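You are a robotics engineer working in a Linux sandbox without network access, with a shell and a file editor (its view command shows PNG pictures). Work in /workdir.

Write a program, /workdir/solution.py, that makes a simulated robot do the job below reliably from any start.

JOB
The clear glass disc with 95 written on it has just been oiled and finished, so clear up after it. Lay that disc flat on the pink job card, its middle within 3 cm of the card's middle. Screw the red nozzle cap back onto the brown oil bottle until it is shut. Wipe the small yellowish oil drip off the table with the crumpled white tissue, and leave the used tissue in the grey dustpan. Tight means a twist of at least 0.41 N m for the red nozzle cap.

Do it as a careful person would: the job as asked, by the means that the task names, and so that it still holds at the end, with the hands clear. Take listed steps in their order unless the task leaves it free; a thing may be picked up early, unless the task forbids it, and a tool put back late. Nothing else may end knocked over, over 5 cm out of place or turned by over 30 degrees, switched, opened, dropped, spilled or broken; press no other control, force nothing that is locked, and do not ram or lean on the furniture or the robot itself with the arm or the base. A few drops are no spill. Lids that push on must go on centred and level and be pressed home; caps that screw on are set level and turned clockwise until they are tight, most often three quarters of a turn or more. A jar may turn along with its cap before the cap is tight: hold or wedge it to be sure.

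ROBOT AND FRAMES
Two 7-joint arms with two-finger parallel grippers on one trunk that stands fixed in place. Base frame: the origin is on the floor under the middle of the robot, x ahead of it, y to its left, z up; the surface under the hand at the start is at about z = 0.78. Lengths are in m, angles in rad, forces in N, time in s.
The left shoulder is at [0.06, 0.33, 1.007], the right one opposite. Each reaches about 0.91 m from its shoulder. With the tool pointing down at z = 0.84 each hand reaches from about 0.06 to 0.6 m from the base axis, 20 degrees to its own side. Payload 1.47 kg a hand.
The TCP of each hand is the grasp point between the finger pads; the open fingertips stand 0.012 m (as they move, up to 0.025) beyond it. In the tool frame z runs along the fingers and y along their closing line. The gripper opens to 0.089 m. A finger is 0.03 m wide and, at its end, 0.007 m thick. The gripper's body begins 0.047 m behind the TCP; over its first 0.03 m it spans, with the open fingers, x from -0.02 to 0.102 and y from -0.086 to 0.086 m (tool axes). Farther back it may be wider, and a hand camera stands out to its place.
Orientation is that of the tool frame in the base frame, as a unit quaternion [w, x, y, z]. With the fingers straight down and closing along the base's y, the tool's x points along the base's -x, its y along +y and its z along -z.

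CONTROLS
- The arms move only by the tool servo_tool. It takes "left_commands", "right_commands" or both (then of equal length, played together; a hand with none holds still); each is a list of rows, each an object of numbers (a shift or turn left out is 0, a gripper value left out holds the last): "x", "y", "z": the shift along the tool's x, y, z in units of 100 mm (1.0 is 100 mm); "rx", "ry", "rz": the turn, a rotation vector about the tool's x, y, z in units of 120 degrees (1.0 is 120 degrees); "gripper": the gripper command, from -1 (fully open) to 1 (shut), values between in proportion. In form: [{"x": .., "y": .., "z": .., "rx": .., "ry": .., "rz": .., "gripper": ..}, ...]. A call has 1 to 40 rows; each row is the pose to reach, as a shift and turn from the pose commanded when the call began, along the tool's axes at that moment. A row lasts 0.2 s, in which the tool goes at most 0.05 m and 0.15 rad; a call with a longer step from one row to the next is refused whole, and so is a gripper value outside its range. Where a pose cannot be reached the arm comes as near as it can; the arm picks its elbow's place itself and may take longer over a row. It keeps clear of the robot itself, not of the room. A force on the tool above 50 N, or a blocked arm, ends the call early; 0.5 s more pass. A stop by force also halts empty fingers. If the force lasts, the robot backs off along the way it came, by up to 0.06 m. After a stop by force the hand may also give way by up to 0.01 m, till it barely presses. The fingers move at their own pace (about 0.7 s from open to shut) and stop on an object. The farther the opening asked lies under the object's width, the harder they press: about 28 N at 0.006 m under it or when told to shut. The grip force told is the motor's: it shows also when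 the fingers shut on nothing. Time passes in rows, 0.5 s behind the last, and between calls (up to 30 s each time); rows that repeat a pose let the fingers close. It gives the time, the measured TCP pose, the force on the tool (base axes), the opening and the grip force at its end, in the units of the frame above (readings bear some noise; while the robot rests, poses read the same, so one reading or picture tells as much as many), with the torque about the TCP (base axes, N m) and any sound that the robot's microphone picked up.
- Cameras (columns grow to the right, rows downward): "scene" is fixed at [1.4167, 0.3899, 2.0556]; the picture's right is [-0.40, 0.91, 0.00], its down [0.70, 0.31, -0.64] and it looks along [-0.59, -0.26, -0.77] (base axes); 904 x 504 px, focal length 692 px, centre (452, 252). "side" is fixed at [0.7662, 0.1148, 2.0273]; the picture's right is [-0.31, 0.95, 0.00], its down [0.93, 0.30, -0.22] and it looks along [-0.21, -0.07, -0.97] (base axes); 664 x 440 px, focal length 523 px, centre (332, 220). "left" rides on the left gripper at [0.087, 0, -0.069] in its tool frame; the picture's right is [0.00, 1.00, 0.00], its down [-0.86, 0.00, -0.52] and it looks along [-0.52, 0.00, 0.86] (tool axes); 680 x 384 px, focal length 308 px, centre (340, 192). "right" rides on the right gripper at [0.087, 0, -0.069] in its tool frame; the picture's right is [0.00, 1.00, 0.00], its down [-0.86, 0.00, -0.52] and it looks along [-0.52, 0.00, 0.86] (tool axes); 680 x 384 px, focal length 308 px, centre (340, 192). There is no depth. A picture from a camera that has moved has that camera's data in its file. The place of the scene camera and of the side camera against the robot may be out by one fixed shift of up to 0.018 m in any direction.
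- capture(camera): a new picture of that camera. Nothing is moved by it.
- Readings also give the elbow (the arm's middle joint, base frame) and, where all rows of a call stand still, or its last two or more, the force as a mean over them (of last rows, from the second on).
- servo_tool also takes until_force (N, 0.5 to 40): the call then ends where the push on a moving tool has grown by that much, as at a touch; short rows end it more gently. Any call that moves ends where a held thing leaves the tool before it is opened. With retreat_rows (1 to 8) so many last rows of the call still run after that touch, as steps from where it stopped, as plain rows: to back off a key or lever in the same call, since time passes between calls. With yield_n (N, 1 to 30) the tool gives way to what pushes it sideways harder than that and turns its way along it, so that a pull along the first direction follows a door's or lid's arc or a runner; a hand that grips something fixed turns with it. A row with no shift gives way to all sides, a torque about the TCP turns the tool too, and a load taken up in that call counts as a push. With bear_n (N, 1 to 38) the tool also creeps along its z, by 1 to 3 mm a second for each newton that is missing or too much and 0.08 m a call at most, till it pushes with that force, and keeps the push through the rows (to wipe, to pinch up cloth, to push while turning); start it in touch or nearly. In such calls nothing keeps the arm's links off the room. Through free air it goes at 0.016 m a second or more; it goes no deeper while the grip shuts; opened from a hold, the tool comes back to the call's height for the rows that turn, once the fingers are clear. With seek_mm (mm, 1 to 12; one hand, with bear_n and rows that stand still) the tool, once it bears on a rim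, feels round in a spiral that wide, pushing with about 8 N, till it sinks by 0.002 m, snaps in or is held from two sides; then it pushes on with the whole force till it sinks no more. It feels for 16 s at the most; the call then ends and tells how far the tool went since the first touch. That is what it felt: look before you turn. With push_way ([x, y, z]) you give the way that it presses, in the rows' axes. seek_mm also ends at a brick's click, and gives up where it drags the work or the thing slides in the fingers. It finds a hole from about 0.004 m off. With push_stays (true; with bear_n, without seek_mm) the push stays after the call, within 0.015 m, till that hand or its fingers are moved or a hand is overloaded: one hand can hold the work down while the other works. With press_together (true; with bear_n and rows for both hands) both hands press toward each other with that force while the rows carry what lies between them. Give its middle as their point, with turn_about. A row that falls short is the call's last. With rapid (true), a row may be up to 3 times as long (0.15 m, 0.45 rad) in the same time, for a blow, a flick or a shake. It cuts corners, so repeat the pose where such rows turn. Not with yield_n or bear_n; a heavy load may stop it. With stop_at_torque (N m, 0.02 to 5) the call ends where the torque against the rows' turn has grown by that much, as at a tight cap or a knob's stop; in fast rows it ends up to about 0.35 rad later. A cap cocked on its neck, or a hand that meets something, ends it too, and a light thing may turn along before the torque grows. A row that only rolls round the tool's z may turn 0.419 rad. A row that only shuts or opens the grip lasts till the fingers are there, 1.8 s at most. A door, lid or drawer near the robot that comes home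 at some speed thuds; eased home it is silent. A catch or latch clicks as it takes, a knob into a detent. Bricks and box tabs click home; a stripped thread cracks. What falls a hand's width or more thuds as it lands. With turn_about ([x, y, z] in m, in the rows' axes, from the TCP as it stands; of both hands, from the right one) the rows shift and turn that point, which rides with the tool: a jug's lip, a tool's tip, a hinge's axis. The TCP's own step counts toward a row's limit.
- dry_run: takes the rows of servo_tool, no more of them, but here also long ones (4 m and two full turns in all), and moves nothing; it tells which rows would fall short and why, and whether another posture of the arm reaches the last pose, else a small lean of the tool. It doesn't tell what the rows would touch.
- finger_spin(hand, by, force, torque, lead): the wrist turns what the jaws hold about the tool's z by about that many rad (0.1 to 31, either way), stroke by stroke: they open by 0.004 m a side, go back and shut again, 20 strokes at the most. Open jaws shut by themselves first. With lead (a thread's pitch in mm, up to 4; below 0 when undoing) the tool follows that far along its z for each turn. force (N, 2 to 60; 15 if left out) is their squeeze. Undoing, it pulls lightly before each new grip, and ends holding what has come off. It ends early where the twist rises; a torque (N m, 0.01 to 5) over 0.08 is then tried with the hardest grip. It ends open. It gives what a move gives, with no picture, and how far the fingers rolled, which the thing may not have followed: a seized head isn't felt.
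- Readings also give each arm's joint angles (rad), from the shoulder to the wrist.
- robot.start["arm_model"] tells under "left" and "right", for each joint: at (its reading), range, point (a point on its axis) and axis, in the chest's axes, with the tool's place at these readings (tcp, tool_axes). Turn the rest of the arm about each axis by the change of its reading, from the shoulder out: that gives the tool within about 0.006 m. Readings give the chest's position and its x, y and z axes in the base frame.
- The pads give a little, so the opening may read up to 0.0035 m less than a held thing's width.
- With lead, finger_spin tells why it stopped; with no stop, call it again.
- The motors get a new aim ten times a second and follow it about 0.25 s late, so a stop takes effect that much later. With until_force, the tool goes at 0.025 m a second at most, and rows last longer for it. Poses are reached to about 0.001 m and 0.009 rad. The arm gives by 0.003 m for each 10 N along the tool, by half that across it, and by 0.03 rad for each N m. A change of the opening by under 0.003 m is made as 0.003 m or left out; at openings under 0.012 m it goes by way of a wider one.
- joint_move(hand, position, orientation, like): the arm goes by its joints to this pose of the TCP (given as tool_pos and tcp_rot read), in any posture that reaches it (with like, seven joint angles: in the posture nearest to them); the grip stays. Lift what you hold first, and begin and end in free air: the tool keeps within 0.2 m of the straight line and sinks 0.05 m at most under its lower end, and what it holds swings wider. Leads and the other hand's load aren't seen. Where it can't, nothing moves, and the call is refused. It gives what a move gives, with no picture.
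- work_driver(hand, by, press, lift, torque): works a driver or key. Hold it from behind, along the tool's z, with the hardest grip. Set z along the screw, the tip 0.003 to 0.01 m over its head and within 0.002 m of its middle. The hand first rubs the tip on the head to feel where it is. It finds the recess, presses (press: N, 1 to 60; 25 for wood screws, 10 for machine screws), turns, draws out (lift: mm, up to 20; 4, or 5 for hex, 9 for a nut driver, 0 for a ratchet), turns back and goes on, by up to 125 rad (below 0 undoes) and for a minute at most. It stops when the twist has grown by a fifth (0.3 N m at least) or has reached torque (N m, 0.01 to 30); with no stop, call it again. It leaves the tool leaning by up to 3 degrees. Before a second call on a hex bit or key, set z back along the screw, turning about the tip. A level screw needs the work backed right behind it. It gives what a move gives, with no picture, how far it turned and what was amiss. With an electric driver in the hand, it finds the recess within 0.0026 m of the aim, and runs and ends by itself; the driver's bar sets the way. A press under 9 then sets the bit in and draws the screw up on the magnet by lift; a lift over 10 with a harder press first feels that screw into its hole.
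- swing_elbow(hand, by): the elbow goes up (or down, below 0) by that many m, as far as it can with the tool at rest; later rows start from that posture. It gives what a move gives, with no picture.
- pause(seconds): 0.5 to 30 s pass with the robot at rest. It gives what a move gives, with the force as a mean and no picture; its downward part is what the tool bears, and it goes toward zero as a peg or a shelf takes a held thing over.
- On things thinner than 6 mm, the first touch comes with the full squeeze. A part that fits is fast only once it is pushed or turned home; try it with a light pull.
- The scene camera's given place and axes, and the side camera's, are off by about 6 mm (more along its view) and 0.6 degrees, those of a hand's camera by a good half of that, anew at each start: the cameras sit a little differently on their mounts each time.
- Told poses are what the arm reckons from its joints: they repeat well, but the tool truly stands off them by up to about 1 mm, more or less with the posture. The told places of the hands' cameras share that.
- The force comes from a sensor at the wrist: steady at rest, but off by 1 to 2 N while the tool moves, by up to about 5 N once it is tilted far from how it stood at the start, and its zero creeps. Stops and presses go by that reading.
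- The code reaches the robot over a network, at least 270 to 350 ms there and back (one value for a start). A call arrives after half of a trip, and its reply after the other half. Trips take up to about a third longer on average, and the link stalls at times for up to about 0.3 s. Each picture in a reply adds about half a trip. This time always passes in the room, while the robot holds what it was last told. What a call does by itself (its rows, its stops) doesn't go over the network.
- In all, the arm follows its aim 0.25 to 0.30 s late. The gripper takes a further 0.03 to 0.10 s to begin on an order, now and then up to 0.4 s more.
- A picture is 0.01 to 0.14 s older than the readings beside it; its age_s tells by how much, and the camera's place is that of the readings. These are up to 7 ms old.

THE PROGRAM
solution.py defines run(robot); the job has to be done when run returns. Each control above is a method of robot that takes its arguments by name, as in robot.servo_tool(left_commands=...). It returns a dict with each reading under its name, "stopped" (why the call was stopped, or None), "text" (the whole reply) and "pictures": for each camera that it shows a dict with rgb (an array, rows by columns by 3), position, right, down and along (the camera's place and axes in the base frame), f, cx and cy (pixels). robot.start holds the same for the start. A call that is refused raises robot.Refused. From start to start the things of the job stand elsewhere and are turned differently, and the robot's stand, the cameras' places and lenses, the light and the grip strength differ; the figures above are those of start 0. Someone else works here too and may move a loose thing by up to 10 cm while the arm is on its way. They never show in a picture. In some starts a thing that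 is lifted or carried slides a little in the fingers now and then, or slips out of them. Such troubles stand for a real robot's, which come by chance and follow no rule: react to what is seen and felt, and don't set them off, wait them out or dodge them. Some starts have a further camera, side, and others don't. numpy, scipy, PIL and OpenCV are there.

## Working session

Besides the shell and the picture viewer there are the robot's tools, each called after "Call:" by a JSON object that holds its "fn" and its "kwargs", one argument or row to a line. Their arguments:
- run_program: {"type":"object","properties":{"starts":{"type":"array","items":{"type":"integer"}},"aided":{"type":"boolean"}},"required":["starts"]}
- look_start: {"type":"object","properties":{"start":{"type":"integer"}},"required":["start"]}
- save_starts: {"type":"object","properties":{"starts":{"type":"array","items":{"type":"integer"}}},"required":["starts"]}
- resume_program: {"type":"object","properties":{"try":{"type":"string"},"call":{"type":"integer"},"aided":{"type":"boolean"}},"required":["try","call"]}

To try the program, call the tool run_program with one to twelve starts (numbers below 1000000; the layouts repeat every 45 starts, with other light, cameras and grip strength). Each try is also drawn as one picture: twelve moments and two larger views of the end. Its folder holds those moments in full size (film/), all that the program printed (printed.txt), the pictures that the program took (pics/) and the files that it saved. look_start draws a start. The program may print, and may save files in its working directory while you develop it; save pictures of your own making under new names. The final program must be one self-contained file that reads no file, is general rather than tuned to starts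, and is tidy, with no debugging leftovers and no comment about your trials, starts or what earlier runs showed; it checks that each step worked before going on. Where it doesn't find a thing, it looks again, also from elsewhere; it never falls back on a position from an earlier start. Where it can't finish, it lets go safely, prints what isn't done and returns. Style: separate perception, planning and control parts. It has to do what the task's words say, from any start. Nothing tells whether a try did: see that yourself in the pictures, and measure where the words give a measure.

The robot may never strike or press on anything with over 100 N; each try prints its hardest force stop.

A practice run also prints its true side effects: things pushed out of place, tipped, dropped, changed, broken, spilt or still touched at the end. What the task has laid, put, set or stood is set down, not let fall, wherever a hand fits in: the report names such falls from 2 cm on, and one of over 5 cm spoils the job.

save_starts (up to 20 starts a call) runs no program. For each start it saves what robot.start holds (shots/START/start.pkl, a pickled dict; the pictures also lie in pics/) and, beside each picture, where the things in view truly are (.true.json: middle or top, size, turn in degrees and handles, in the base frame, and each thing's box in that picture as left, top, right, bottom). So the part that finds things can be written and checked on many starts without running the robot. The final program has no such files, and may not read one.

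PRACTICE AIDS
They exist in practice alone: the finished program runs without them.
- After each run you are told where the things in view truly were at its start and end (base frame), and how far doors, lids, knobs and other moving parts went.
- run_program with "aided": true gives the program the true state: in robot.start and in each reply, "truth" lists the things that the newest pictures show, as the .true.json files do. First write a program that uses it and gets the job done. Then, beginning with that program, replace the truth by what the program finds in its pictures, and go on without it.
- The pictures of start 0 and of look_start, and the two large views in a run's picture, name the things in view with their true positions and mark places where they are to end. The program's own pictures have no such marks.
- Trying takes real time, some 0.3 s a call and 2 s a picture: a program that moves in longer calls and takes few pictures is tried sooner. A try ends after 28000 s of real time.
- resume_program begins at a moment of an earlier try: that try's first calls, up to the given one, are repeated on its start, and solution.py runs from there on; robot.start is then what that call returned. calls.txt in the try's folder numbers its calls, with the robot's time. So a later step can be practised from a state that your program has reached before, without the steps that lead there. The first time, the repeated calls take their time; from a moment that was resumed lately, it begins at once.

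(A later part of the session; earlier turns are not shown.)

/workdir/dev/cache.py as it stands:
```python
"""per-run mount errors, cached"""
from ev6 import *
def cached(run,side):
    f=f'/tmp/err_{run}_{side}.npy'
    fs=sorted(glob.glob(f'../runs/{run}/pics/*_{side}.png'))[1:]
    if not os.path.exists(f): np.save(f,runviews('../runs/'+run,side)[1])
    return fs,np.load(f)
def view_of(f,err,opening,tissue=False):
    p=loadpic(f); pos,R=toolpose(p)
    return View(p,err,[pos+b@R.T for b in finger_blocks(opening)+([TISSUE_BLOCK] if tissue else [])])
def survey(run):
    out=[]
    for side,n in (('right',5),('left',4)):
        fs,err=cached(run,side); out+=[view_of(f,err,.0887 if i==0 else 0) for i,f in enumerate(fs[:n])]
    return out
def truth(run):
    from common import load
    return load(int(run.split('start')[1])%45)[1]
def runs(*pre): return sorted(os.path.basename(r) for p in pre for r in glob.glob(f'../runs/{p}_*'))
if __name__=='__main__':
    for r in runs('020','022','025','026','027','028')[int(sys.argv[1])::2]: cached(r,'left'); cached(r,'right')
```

Call:
{"fn": "run_program", "kwargs": {
  "starts": [5410,5411,5412,5414,5419,5420,5421,5422,5425,5428,5430,5431]
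}}

```text
start 5410: the program ran to its end; ended at 289 s after 115 calls; force stops 0; side effects: none; picture: runs/042_start5410/film.png
truly, at the start (base frame, m): seamed glass disc middle [0.317, 0.005, 0.782], turned -147.0 degrees; job card middle [0.355, 0.2, 0.781], turned -150.0 degrees; oil bottle middle [0.546, -0.037, 0.834], turned 124.0 degrees; crumpled tissue middle [0.484, -0.35, 0.796], its own corners [[0.455, -0.325, 0.78], [0.461, -0.379, 0.792], [0.506, -0.37, 0.78], [0.51, -0.34, 0.79]], 26% lying open; dustpan top [0.838, -0.217, 0.785], turned 149.0 degrees; red nozzle cap middle [0.49, 0.24, 0.802], turned -90.0 degrees; curled sandpaper middle [0.571, -0.182, 0.801], its own corners [[0.608, -0.207, 0.83], [0.533, -0.16, 0.83], [0.542, -0.144, 0.81], [0.618, -0.19, 0.809]], 36% lying open
truly, at the end (base frame, m): seamed glass disc middle [0.354, 0.201, 0.785], turned -147.0 degrees; job card middle [0.355, 0.2, 0.781], turned -150.0 degrees; oil bottle middle [0.546, -0.037, 0.834], turned 120.0 degrees; crumpled tissue middle [0.837, -0.209, 0.788], its own corners [[0.805, -0.203, 0.785], [0.822, -0.226, 0.792], [0.871, -0.216, 0.787], [0.851, -0.192, 0.787]], 15% lying open; dustpan top [0.838, -0.217, 0.785], turned 149.0 degrees; half grindstone middle [0.601, -0.635, 0.796], turned -90.0 degrees
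All done.

start 5411: the program ran to its end; ended at 281 s after 111 calls; force stops 0; side effects: none; picture: runs/042_start5411/film.png
truly, at the start (base frame, m): seamed glass disc middle [0.274, 0.064, 0.782], turned -47.0 degrees; job card middle [0.313, 0.359, 0.781], turned 55.0 degrees; oil bottle middle [0.564, 0.069, 0.834], turned -69.0 degrees; crumpled tissue middle [0.484, -0.35, 0.796], its own corners [[0.455, -0.325, 0.78], [0.461, -0.379, 0.792], [0.506, -0.37, 0.78], [0.51, -0.34, 0.79]], 26% lying open; dustpan top [0.817, -0.202, 0.785], turned -141.0 degrees; curled sandpaper middle [0.571, -0.182, 0.801], its own corners [[0.608, -0.207, 0.83], [0.533, -0.16, 0.83], [0.542, -0.144, 0.81], [0.617, -0.19, 0.809]], 36% lying open; red nozzle cap middle [0.49, 0.24, 0.802], turned -90.0 degrees
truly, at the end (base frame, m): seamed glass disc middle [0.313, 0.357, 0.785], turned -48.0 degrees; job card middle [0.313, 0.359, 0.781], turned 55.0 degrees; oil bottle middle [0.563, 0.069, 0.834], turned -71.0 degrees; crumpled tissue middle [0.816, -0.2, 0.789], its own corners [[0.784, -0.189, 0.786], [0.805, -0.221, 0.792], [0.843, -0.213, 0.789], [0.829, -0.183, 0.786]], 15% lying open; dustpan top [0.817, -0.202, 0.785], turned -141.0 degrees; half grindstone middle [0.601, -0.635, 0.796], turned -90.0 degrees
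All done.

start 5412: the program ran to its end; ended at 337 s after 141 calls; force stops 0; side effects: none; picture: runs/042_start5412/film.png
truly, at the start (base frame, m): seamed glass disc middle [0.302, 0.152, 0.782], turned 125.0 degrees; job card middle [0.39, 0.411, 0.781], turned -157.0 degrees; oil bottle middle [0.718, 0.127, 0.834], turned -108.0 degrees; crumpled tissue middle [0.484, -0.3, 0.796], its own corners [[0.455, -0.275, 0.78], [0.461, -0.329, 0.792], [0.506, -0.32, 0.78], [0.51, -0.29, 0.79]], 26% lying open; dustpan top [0.873, -0.176, 0.785], turned -72.0 degrees; curled sandpaper middle [0.571, -0.132, 0.801], its own corners [[0.608, -0.157, 0.83], [0.533, -0.11, 0.83], [0.542, -0.094, 0.81], [0.618, -0.14, 0.809]], 36% lying open; red nozzle cap middle [0.49, 0.29, 0.802], turned -90.0 degrees
truly, at the end (base frame, m): seamed glass disc middle [0.391, 0.409, 0.785], turned 124.0 degrees; job card middle [0.39, 0.411, 0.781], turned -157.0 degrees; oil bottle middle [0.718, 0.128, 0.834], turned -109.0 degrees; crumpled tissue middle [0.86, -0.193, 0.79], its own corners [[0.83, -0.173, 0.79], [0.849, -0.214, 0.788], [0.876, -0.2, 0.788], [0.871, -0.18, 0.788]], 16% lying open; dustpan top [0.873, -0.176, 0.785], turned -72.0 degrees; half grindstone middle [0.601, -0.585, 0.796], turned -90.0 degrees; blue bottle cap middle [0.438, -0.91, 0.953], turned -70.0 degrees
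All done.

start 5414: the program ran to its end; ended at 331 s after 140 calls; force stops 0; side effects: none; picture: runs/042_start5414/film.png
truly, at the start (base frame, m): seamed glass disc middle [0.395, -0.052, 0.782], turned -142.0 degrees; job card middle [0.36, 0.344, 0.781], turned -149.0 degrees; oil bottle middle [0.512, 0.174, 0.834], turned 26.0 degrees; crumpled tissue middle [0.534, -0.35, 0.796], its own corners [[0.505, -0.325, 0.78], [0.511, -0.379, 0.792], [0.556, -0.37, 0.78], [0.56, -0.34, 0.79]], 26% lying open; dustpan top [0.833, -0.167, 0.785], turned 95.0 degrees; red nozzle cap middle [0.54, 0.24, 0.802], turned -90.0 degrees; curled sandpaper middle [0.621, -0.182, 0.801], its own corners [[0.658, -0.207, 0.83], [0.583, -0.16, 0.83], [0.592, -0.144, 0.81], [0.668, -0.19, 0.809]], 36% lying open
truly, at the end (base frame, m): seamed glass disc middle [0.36, 0.344, 0.785], turned -143.0 degrees; job card middle [0.36, 0.344, 0.781], turned -149.0 degrees; oil bottle middle [0.513, 0.175, 0.834], turned 25.0 degrees; crumpled tissue middle [0.813, -0.15, 0.789], its own corners [[0.783, -0.152, 0.787], [0.803, -0.17, 0.786], [0.844, -0.148, 0.794], [0.823, -0.137, 0.787]], 13% lying open; dustpan top [0.833, -0.167, 0.785], turned 95.0 degrees; red nozzle cap middle [0.513, 0.175, 0.898], turned -2.0 degrees
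All done.

start 5419: the program ran to its end; ended at 289 s after 115 calls; force stops 0; side effects: none; picture: runs/042_start5419/film.png
truly, at the start (base frame, m): seamed glass disc middle [0.412, 0.2, 0.782], turned 82.0 degrees; job card middle [0.266, 0.553, 0.781], turned 33.0 degrees; oil bottle middle [0.69, 0.184, 0.834], turned -42.0 degrees; crumpled tissue middle [0.484, -0.25, 0.796], its own corners [[0.455, -0.225, 0.78], [0.461, -0.279, 0.792], [0.506, -0.27, 0.78], [0.51, -0.24, 0.79]], 26% lying open; dustpan top [0.829, -0.164, 0.785], turned -120.0 degrees; red nozzle cap middle [0.49, 0.34, 0.802], turned -90.0 degrees; curled sandpaper middle [0.571, -0.082, 0.801], its own corners [[0.608, -0.107, 0.83], [0.533, -0.06, 0.83], [0.542, -0.044, 0.81], [0.618, -0.09, 0.809]], 36% lying open
truly, at the end (base frame, m): seamed glass disc middle [0.264, 0.55, 0.785], turned 81.0 degrees; job card middle [0.266, 0.553, 0.781], turned 33.0 degrees; oil bottle middle [0.69, 0.182, 0.834], turned -43.0 degrees; crumpled tissue middle [0.835, -0.163, 0.789], its own corners [[0.803, -0.147, 0.789], [0.823, -0.174, 0.784], [0.857, -0.163, 0.787], [0.849, -0.151, 0.788]], 15% lying open; dustpan top [0.829, -0.164, 0.785], turned -120.0 degrees; blue bottle cap middle [0.438, -0.86, 0.953], turned -70.0 degrees; half grindstone middle [0.601, -0.535, 0.796], turned -90.0 degrees; water bottle middle [0.438, -0.86, 0.869], turned -70.0 degrees
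All done.

start 5420: the program ran to its end; ended at 356 s after 143 calls; force stops 0; side effects: none; picture: runs/042_start5420/film.png
truly, at the start (base frame, m): seamed glass disc middle [0.327, -0.065, 0.782], turned 73.0 degrees; job card middle [0.237, 0.285, 0.781], turned -44.0 degrees; oil bottle middle [0.689, -0.065, 0.834], turned -92.0 degrees; crumpled tissue middle [0.484, -0.4, 0.796], its own corners [[0.455, -0.375, 0.78], [0.461, -0.429, 0.792], [0.506, -0.42, 0.78], [0.51, -0.39, 0.79]], 26% lying open; dustpan top [0.943, -0.194, 0.785], turned 155.0 degrees; red nozzle cap middle [0.49, 0.19, 0.802], turned -90.0 degrees; curled sandpaper middle [0.571, -0.232, 0.801], its own corners [[0.608, -0.257, 0.83], [0.533, -0.21, 0.83], [0.542, -0.194, 0.81], [0.618, -0.24, 0.809]], 36% lying open; curled sandpaper middle [0.859, 0.056, 0.804], its own corners [[0.901, 0.102, 0.83], [0.819, 0.007, 0.83], [0.806, 0.019, 0.809], [0.888, 0.114, 0.809]], 32% lying open
truly, at the end (base frame, m): seamed glass disc middle [0.239, 0.283, 0.785], turned 74.0 degrees; job card middle [0.237, 0.285, 0.781], turned -43.0 degrees; oil bottle middle [0.693, -0.069, 0.834], turned -87.0 degrees; crumpled tissue middle [0.917, -0.194, 0.79], its own corners [[0.886, -0.195, 0.788], [0.915, -0.211, 0.787], [0.936, -0.2, 0.789], [0.929, -0.179, 0.792]], 13% lying open; dustpan top [0.943, -0.194, 0.785], turned 155.0 degrees; half grindstone middle [0.601, -0.685, 0.796], turned -90.0 degrees
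All done.

start 5421: the program ran to its end; ended at 284 s after 112 calls; force stops 0; side effects: none; picture: runs/042_start5421/film.png
truly, at the start (base frame, m): seamed glass disc middle [0.355, -0.005, 0.782], turned -126.0 degrees; job card middle [0.292, 0.189, 0.781], turned 79.0 degrees; oil bottle middle [0.473, 0.006, 0.834], turned 64.0 degrees; crumpled tissue middle [0.484, -0.35, 0.796], its own corners [[0.455, -0.325, 0.78], [0.461, -0.379, 0.792], [0.506, -0.37, 0.78], [0.51, -0.34, 0.79]], 26% lying open; dustpan top [0.875, -0.243, 0.785], turned 177.0 degrees; red nozzle cap middle [0.49, 0.24, 0.802], turned -90.0 degrees; curled sandpaper middle [0.571, -0.182, 0.801], its own corners [[0.608, -0.207, 0.83], [0.533, -0.16, 0.83], [0.542, -0.144, 0.81], [0.617, -0.19, 0.809]], 36% lying open
truly, at the end (base frame, m): seamed glass disc middle [0.291, 0.188, 0.785], turned -126.0 degrees; job card middle [0.292, 0.189, 0.781], turned 79.0 degrees; oil bottle middle [0.47, 0.004, 0.834], turned 67.0 degrees; crumpled tissue middle [0.85, -0.259, 0.787], its own corners [[0.824, -0.237, 0.799], [0.833, -0.278, 0.788], [0.861, -0.273, 0.784], [0.864, -0.248, 0.787]], 17% lying open; dustpan top [0.875, -0.243, 0.785], turned 177.0 degrees; half grindstone middle [0.601, -0.635, 0.796], turned -90.0 degrees
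truly, parts that move: tape hook slides from 0 (shut) to 46 (open) mm: -0 at the start, -0 to -0 on the way, -0 at the end
All done.

start 5422: the program ran to its end; ended at 285 s after 112 calls; force stops 0; side effects: none; picture: runs/042_start5422/film.png
truly, at the start (base frame, m): seamed glass disc middle [0.388, 0.333, 0.782], turned -52.0 degrees; job card middle [0.432, 0.115, 0.781], turned -98.0 degrees; oil bottle middle [0.495, -0.026, 0.834], turned 164.0 degrees; crumpled tissue middle [0.484, -0.3, 0.796], its own corners [[0.455, -0.275, 0.78], [0.461, -0.329, 0.792], [0.506, -0.32, 0.78], [0.51, -0.29, 0.79]], 26% lying open; dustpan top [0.852, -0.222, 0.785], turned -84.0 degrees; red nozzle cap middle [0.49, 0.29, 0.802], turned -90.0 degrees; curled sandpaper middle [0.571, -0.132, 0.801], its own corners [[0.608, -0.157, 0.83], [0.533, -0.11, 0.83], [0.542, -0.094, 0.81], [0.618, -0.14, 0.809]], 36% lying open
truly, at the end (base frame, m): seamed glass disc middle [0.432, 0.115, 0.785], turned -50.0 degrees; job card middle [0.432, 0.115, 0.781], turned -98.0 degrees; oil bottle middle [0.492, -0.026, 0.834], turned 155.0 degrees; crumpled tissue middle [0.833, -0.238, 0.788], its own corners [[0.801, -0.224, 0.791], [0.825, -0.258, 0.79], [0.854, -0.233, 0.788], [0.846, -0.224, 0.786]], 16% lying open; dustpan top [0.852, -0.222, 0.785], turned -84.0 degrees; half grindstone middle [0.601, -0.585, 0.796], turned -90.0 degrees; blue bottle cap middle [0.438, -0.91, 0.953], turned -70.0 degrees
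All done.

start 5425: the program ran to its end; ended at 275 s after 113 calls; force stops 0; side effects: none; picture: runs/042_start5425/film.png
truly, at the start (base frame, m): seamed glass disc middle [0.286, 0.059, 0.782], turned 118.0 degrees; job card middle [0.263, 0.33, 0.781], turned -111.0 degrees; oil bottle middle [0.649, 0.187, 0.834], turned -72.0 degrees; crumpled tissue middle [0.484, -0.3, 0.796], its own corners [[0.455, -0.275, 0.78], [0.461, -0.329, 0.792], [0.506, -0.32, 0.78], [0.51, -0.29, 0.79]], 26% lying open; dustpan top [0.978, -0.142, 0.785], turned 94.0 degrees; curled sandpaper middle [0.571, -0.132, 0.801], its own corners [[0.608, -0.157, 0.83], [0.533, -0.11, 0.83], [0.542, -0.094, 0.81], [0.618, -0.14, 0.809]], 36% lying open; red nozzle cap middle [0.49, 0.29, 0.802], turned -90.0 degrees
truly, at the end (base frame, m): seamed glass disc middle [0.265, 0.328, 0.785], turned 120.0 degrees; job card middle [0.263, 0.33, 0.781], turned -111.0 degrees; oil bottle middle [0.649, 0.188, 0.834], turned -70.0 degrees; crumpled tissue middle [0.937, -0.136, 0.788], its own corners [[0.907, -0.113, 0.791], [0.927, -0.161, 0.789], [0.96, -0.14, 0.79], [0.953, -0.124, 0.788]], 18% lying open; dustpan top [0.978, -0.142, 0.785], turned 94.0 degrees; half grindstone middle [0.601, -0.585, 0.796], turned -90.0 degrees; blue bottle cap middle [0.438, -0.91, 0.953], turned -70.0 degrees
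All done.

start 5428: the program ran to its end; ended at 281 s after 110 calls; force stops 0; side effects: none; picture: runs/042_start5428/film.png
truly, at the start (base frame, m): seamed glass disc middle [0.325, 0.018, 0.782], turned -135.0 degrees; job card middle [0.379, 0.251, 0.781], turned -40.0 degrees; oil bottle middle [0.612, 0.045, 0.834], turned -43.0 degrees; crumpled tissue middle [0.484, -0.3, 0.796], its own corners [[0.455, -0.275, 0.78], [0.461, -0.329, 0.792], [0.506, -0.32, 0.78], [0.51, -0.29, 0.79]], 26% lying open; dustpan top [0.947, -0.215, 0.785], turned -104.0 degrees; curled sandpaper middle [0.571, -0.132, 0.801], its own corners [[0.608, -0.157, 0.83], [0.533, -0.11, 0.83], [0.542, -0.094, 0.81], [0.618, -0.14, 0.809]], 36% lying open; red nozzle cap middle [0.49, 0.29, 0.802], turned -90.0 degrees
truly, at the end (base frame, m): seamed glass disc middle [0.381, 0.25, 0.785], turned -134.0 degrees; job card middle [0.379, 0.251, 0.781], turned -40.0 degrees; oil bottle middle [0.613, 0.044, 0.834], turned -44.0 degrees; crumpled tissue middle [0.927, -0.231, 0.789], its own corners [[0.901, -0.214, 0.788], [0.911, -0.249, 0.788], [0.946, -0.232, 0.79], [0.94, -0.219, 0.788]], 15% lying open; dustpan top [0.947, -0.215, 0.785], turned -104.0 degrees; half grindstone middle [0.601, -0.585, 0.796], turned -90.0 degrees; blue bottle cap middle [0.438, -0.91, 0.953], turned -70.0 degrees
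truly, parts that move: tape hook slides from 0 (shut) to 46 (open) mm: -0 at the start, -0 to -0 on the way, -0 at the end
All done.

start 5430: the program ran to its end; ended at 279 s after 111 calls; force stops 0; side effects: none; picture: runs/042_start5430/film.png
truly, at the start (base frame, m): seamed glass disc middle [0.246, 0.166, 0.782], turned -6.0 degrees; job card middle [0.316, 0.406, 0.781], turned 152.0 degrees; oil bottle middle [0.609, 0.066, 0.834], turned -50.0 degrees; crumpled tissue middle [0.484, -0.3, 0.796], its own corners [[0.455, -0.275, 0.78], [0.461, -0.329, 0.792], [0.506, -0.32, 0.78], [0.51, -0.29, 0.79]], 26% lying open; dustpan top [0.922, -0.129, 0.785], turned 104.0 degrees; curled sandpaper middle [0.571, -0.132, 0.801], its own corners [[0.608, -0.157, 0.83], [0.533, -0.11, 0.83], [0.542, -0.094, 0.81], [0.618, -0.14, 0.809]], 36% lying open; red nozzle cap middle [0.49, 0.29, 0.802], turned -90.0 degrees
truly, at the end (base frame, m): seamed glass disc middle [0.318, 0.404, 0.785], turned -5.0 degrees; job card middle [0.316, 0.406, 0.781], turned 152.0 degrees; oil bottle middle [0.609, 0.067, 0.834], turned -55.0 degrees; crumpled tissue middle [0.903, -0.115, 0.788], its own corners [[0.873, -0.107, 0.789], [0.893, -0.137, 0.791], [0.925, -0.123, 0.791], [0.915, -0.101, 0.786]], 17% lying open; dustpan top [0.922, -0.129, 0.785], turned 104.0 degrees; half grindstone middle [0.601, -0.585, 0.796], turned -90.0 degrees; blue bottle cap middle [0.438, -0.91, 0.953], turned -70.0 degrees
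All done.

start 5431: the program ran to its end; ended at 287 s after 112 calls; force stops 0; side effects: none; picture: runs/042_start5431/film.png
truly, at the start (base frame, m): seamed glass disc middle [0.379, -0.033, 0.782], turned 137.0 degrees; job card middle [0.235, 0.37, 0.781], turned -18.0 degrees; oil bottle middle [0.665, 0.039, 0.834], turned 46.0 degrees; crumpled tissue middle [0.484, -0.4, 0.796], its own corners [[0.455, -0.375, 0.78], [0.461, -0.429, 0.792], [0.506, -0.42, 0.78], [0.51, -0.39, 0.79]], 26% lying open; dustpan top [0.884, -0.281, 0.785], turned 5.0 degrees; red nozzle cap middle [0.49, 0.19, 0.802], turned -90.0 degrees; curled sandpaper middle [0.571, -0.232, 0.801], its own corners [[0.608, -0.257, 0.83], [0.533, -0.21, 0.83], [0.542, -0.194, 0.81], [0.617, -0.24, 0.809]], 36% lying open
truly, at the end (base frame, m): seamed glass disc middle [0.233, 0.362, 0.785], turned 137.0 degrees; job card middle [0.235, 0.37, 0.781], turned -18.0 degrees; oil bottle middle [0.662, 0.04, 0.834], turned 51.0 degrees; crumpled tissue middle [0.892, -0.277, 0.789], its own corners [[0.859, -0.268, 0.786], [0.883, -0.291, 0.784], [0.908, -0.279, 0.789], [0.904, -0.266, 0.787]], 13% lying open; dustpan top [0.884, -0.281, 0.785], turned 5.0 degrees; half grindstone middle [0.601, -0.685, 0.796], turned -90.0 degrees
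truly, parts that move: tape hook slides from 0 (shut) to 46 (open) mm: -0 at the start, -0 to -0 on the way, -0 at the end
All done.
```

```bash
cd /workdir/dev; cmp ../solution.py final_v3.py && echo same; (python3 -c "from cache import *
for r in runs('042'): cached(r,'left'); cached(r,'right')"); python3 ev23.py 042 0 6; cp m.png m1.png; python3 ev23.py 042 6 12; cp m.png m2.png
```

```text
same
042_start5410 cap foot [np.float64(0.0996), np.float64(0.097)] oil [1236, 0]
042_start5411 cap foot [np.float64(0.0984), np.float64(0.0956)] oil [1264, 0]
042_start5412 cap foot [np.float64(0.0997), np.float64(0.0973)] oil [1280, 0]
042_start5414 cap foot [np.float64(0.0995), np.float64(0.0965)] oil [1256, 0]
042_start5419 cap foot [np.float64(0.0979), np.float64(0.0962)] oil [1260, 0]
042_start5420 cap foot [np.float64(0.0985), np.float64(0.0958)] oil [1268, 0]
042_start5421 cap foot [np.float64(0.0994), np.float64(0.0969)] oil [1236, 0]
042_start5422 cap foot [np.float64(0.0996), np.float64(0.0967)] oil [1252, 0]
042_start5425 cap foot [np.float64(0.0991), np.float64(0.0961)] oil [1256, 0]
042_start5428 cap foot [np.float64(0.0983), np.float64(0.0959)] oil [1260, 0]
042_start5430 cap foot [np.float64(0.0981), np.float64(0.0953)] oil [1248, 0]
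042_start5431 cap foot [np.float64(0.0984), np.float64(0.0956)] oil [1268, 0]
```

View /workdir/dev/m1.png

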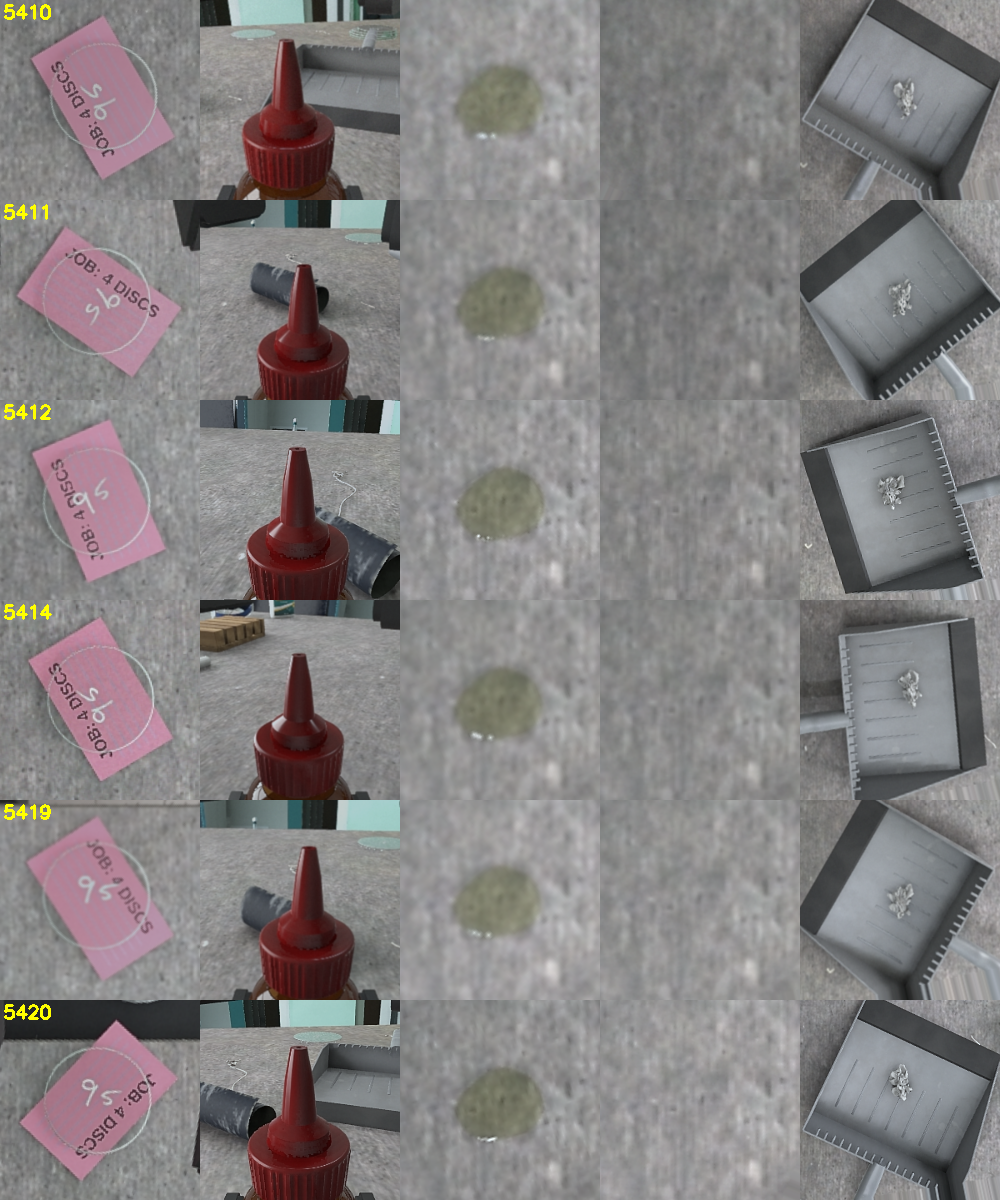

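View /workdir/dev/m2.png

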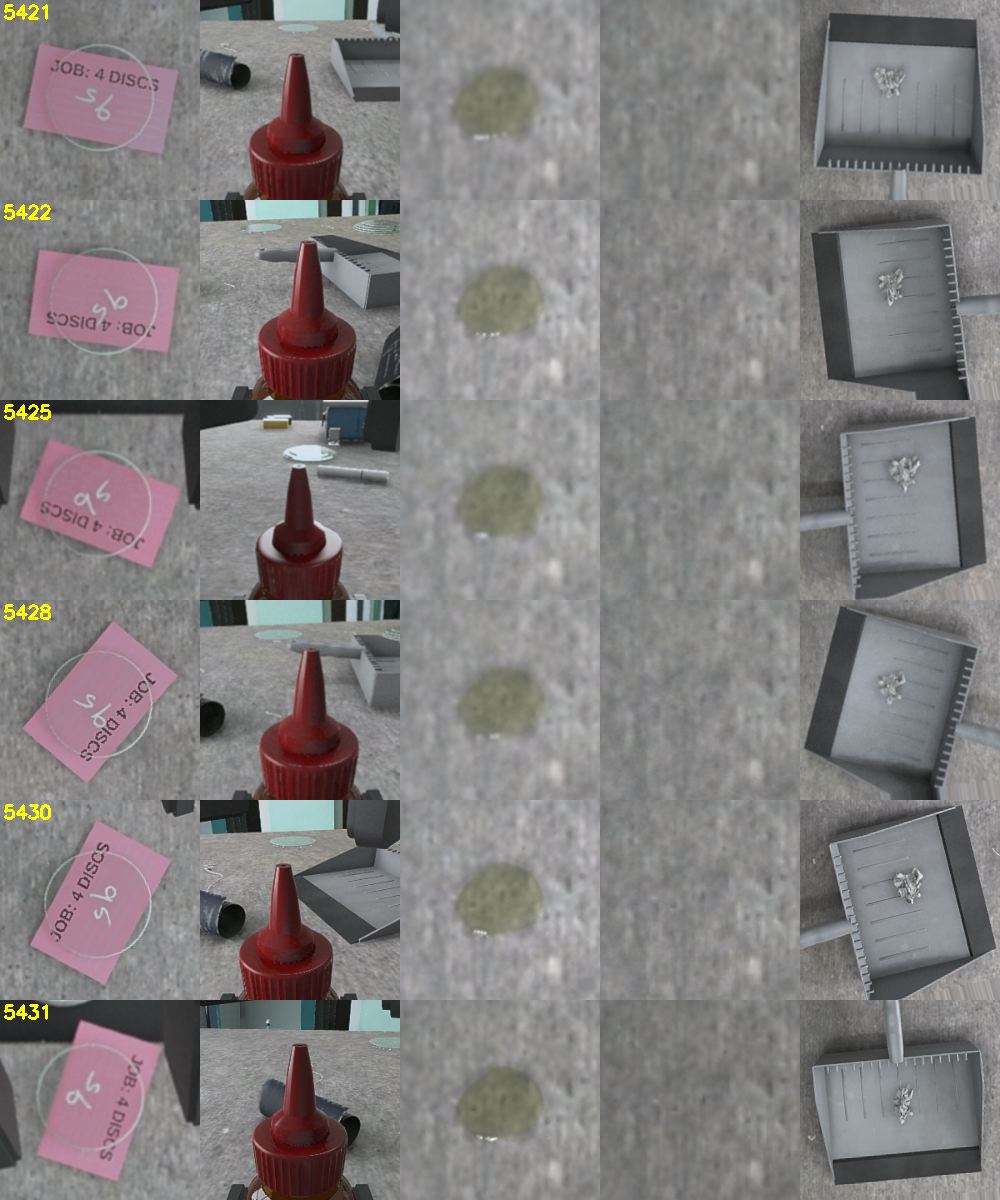

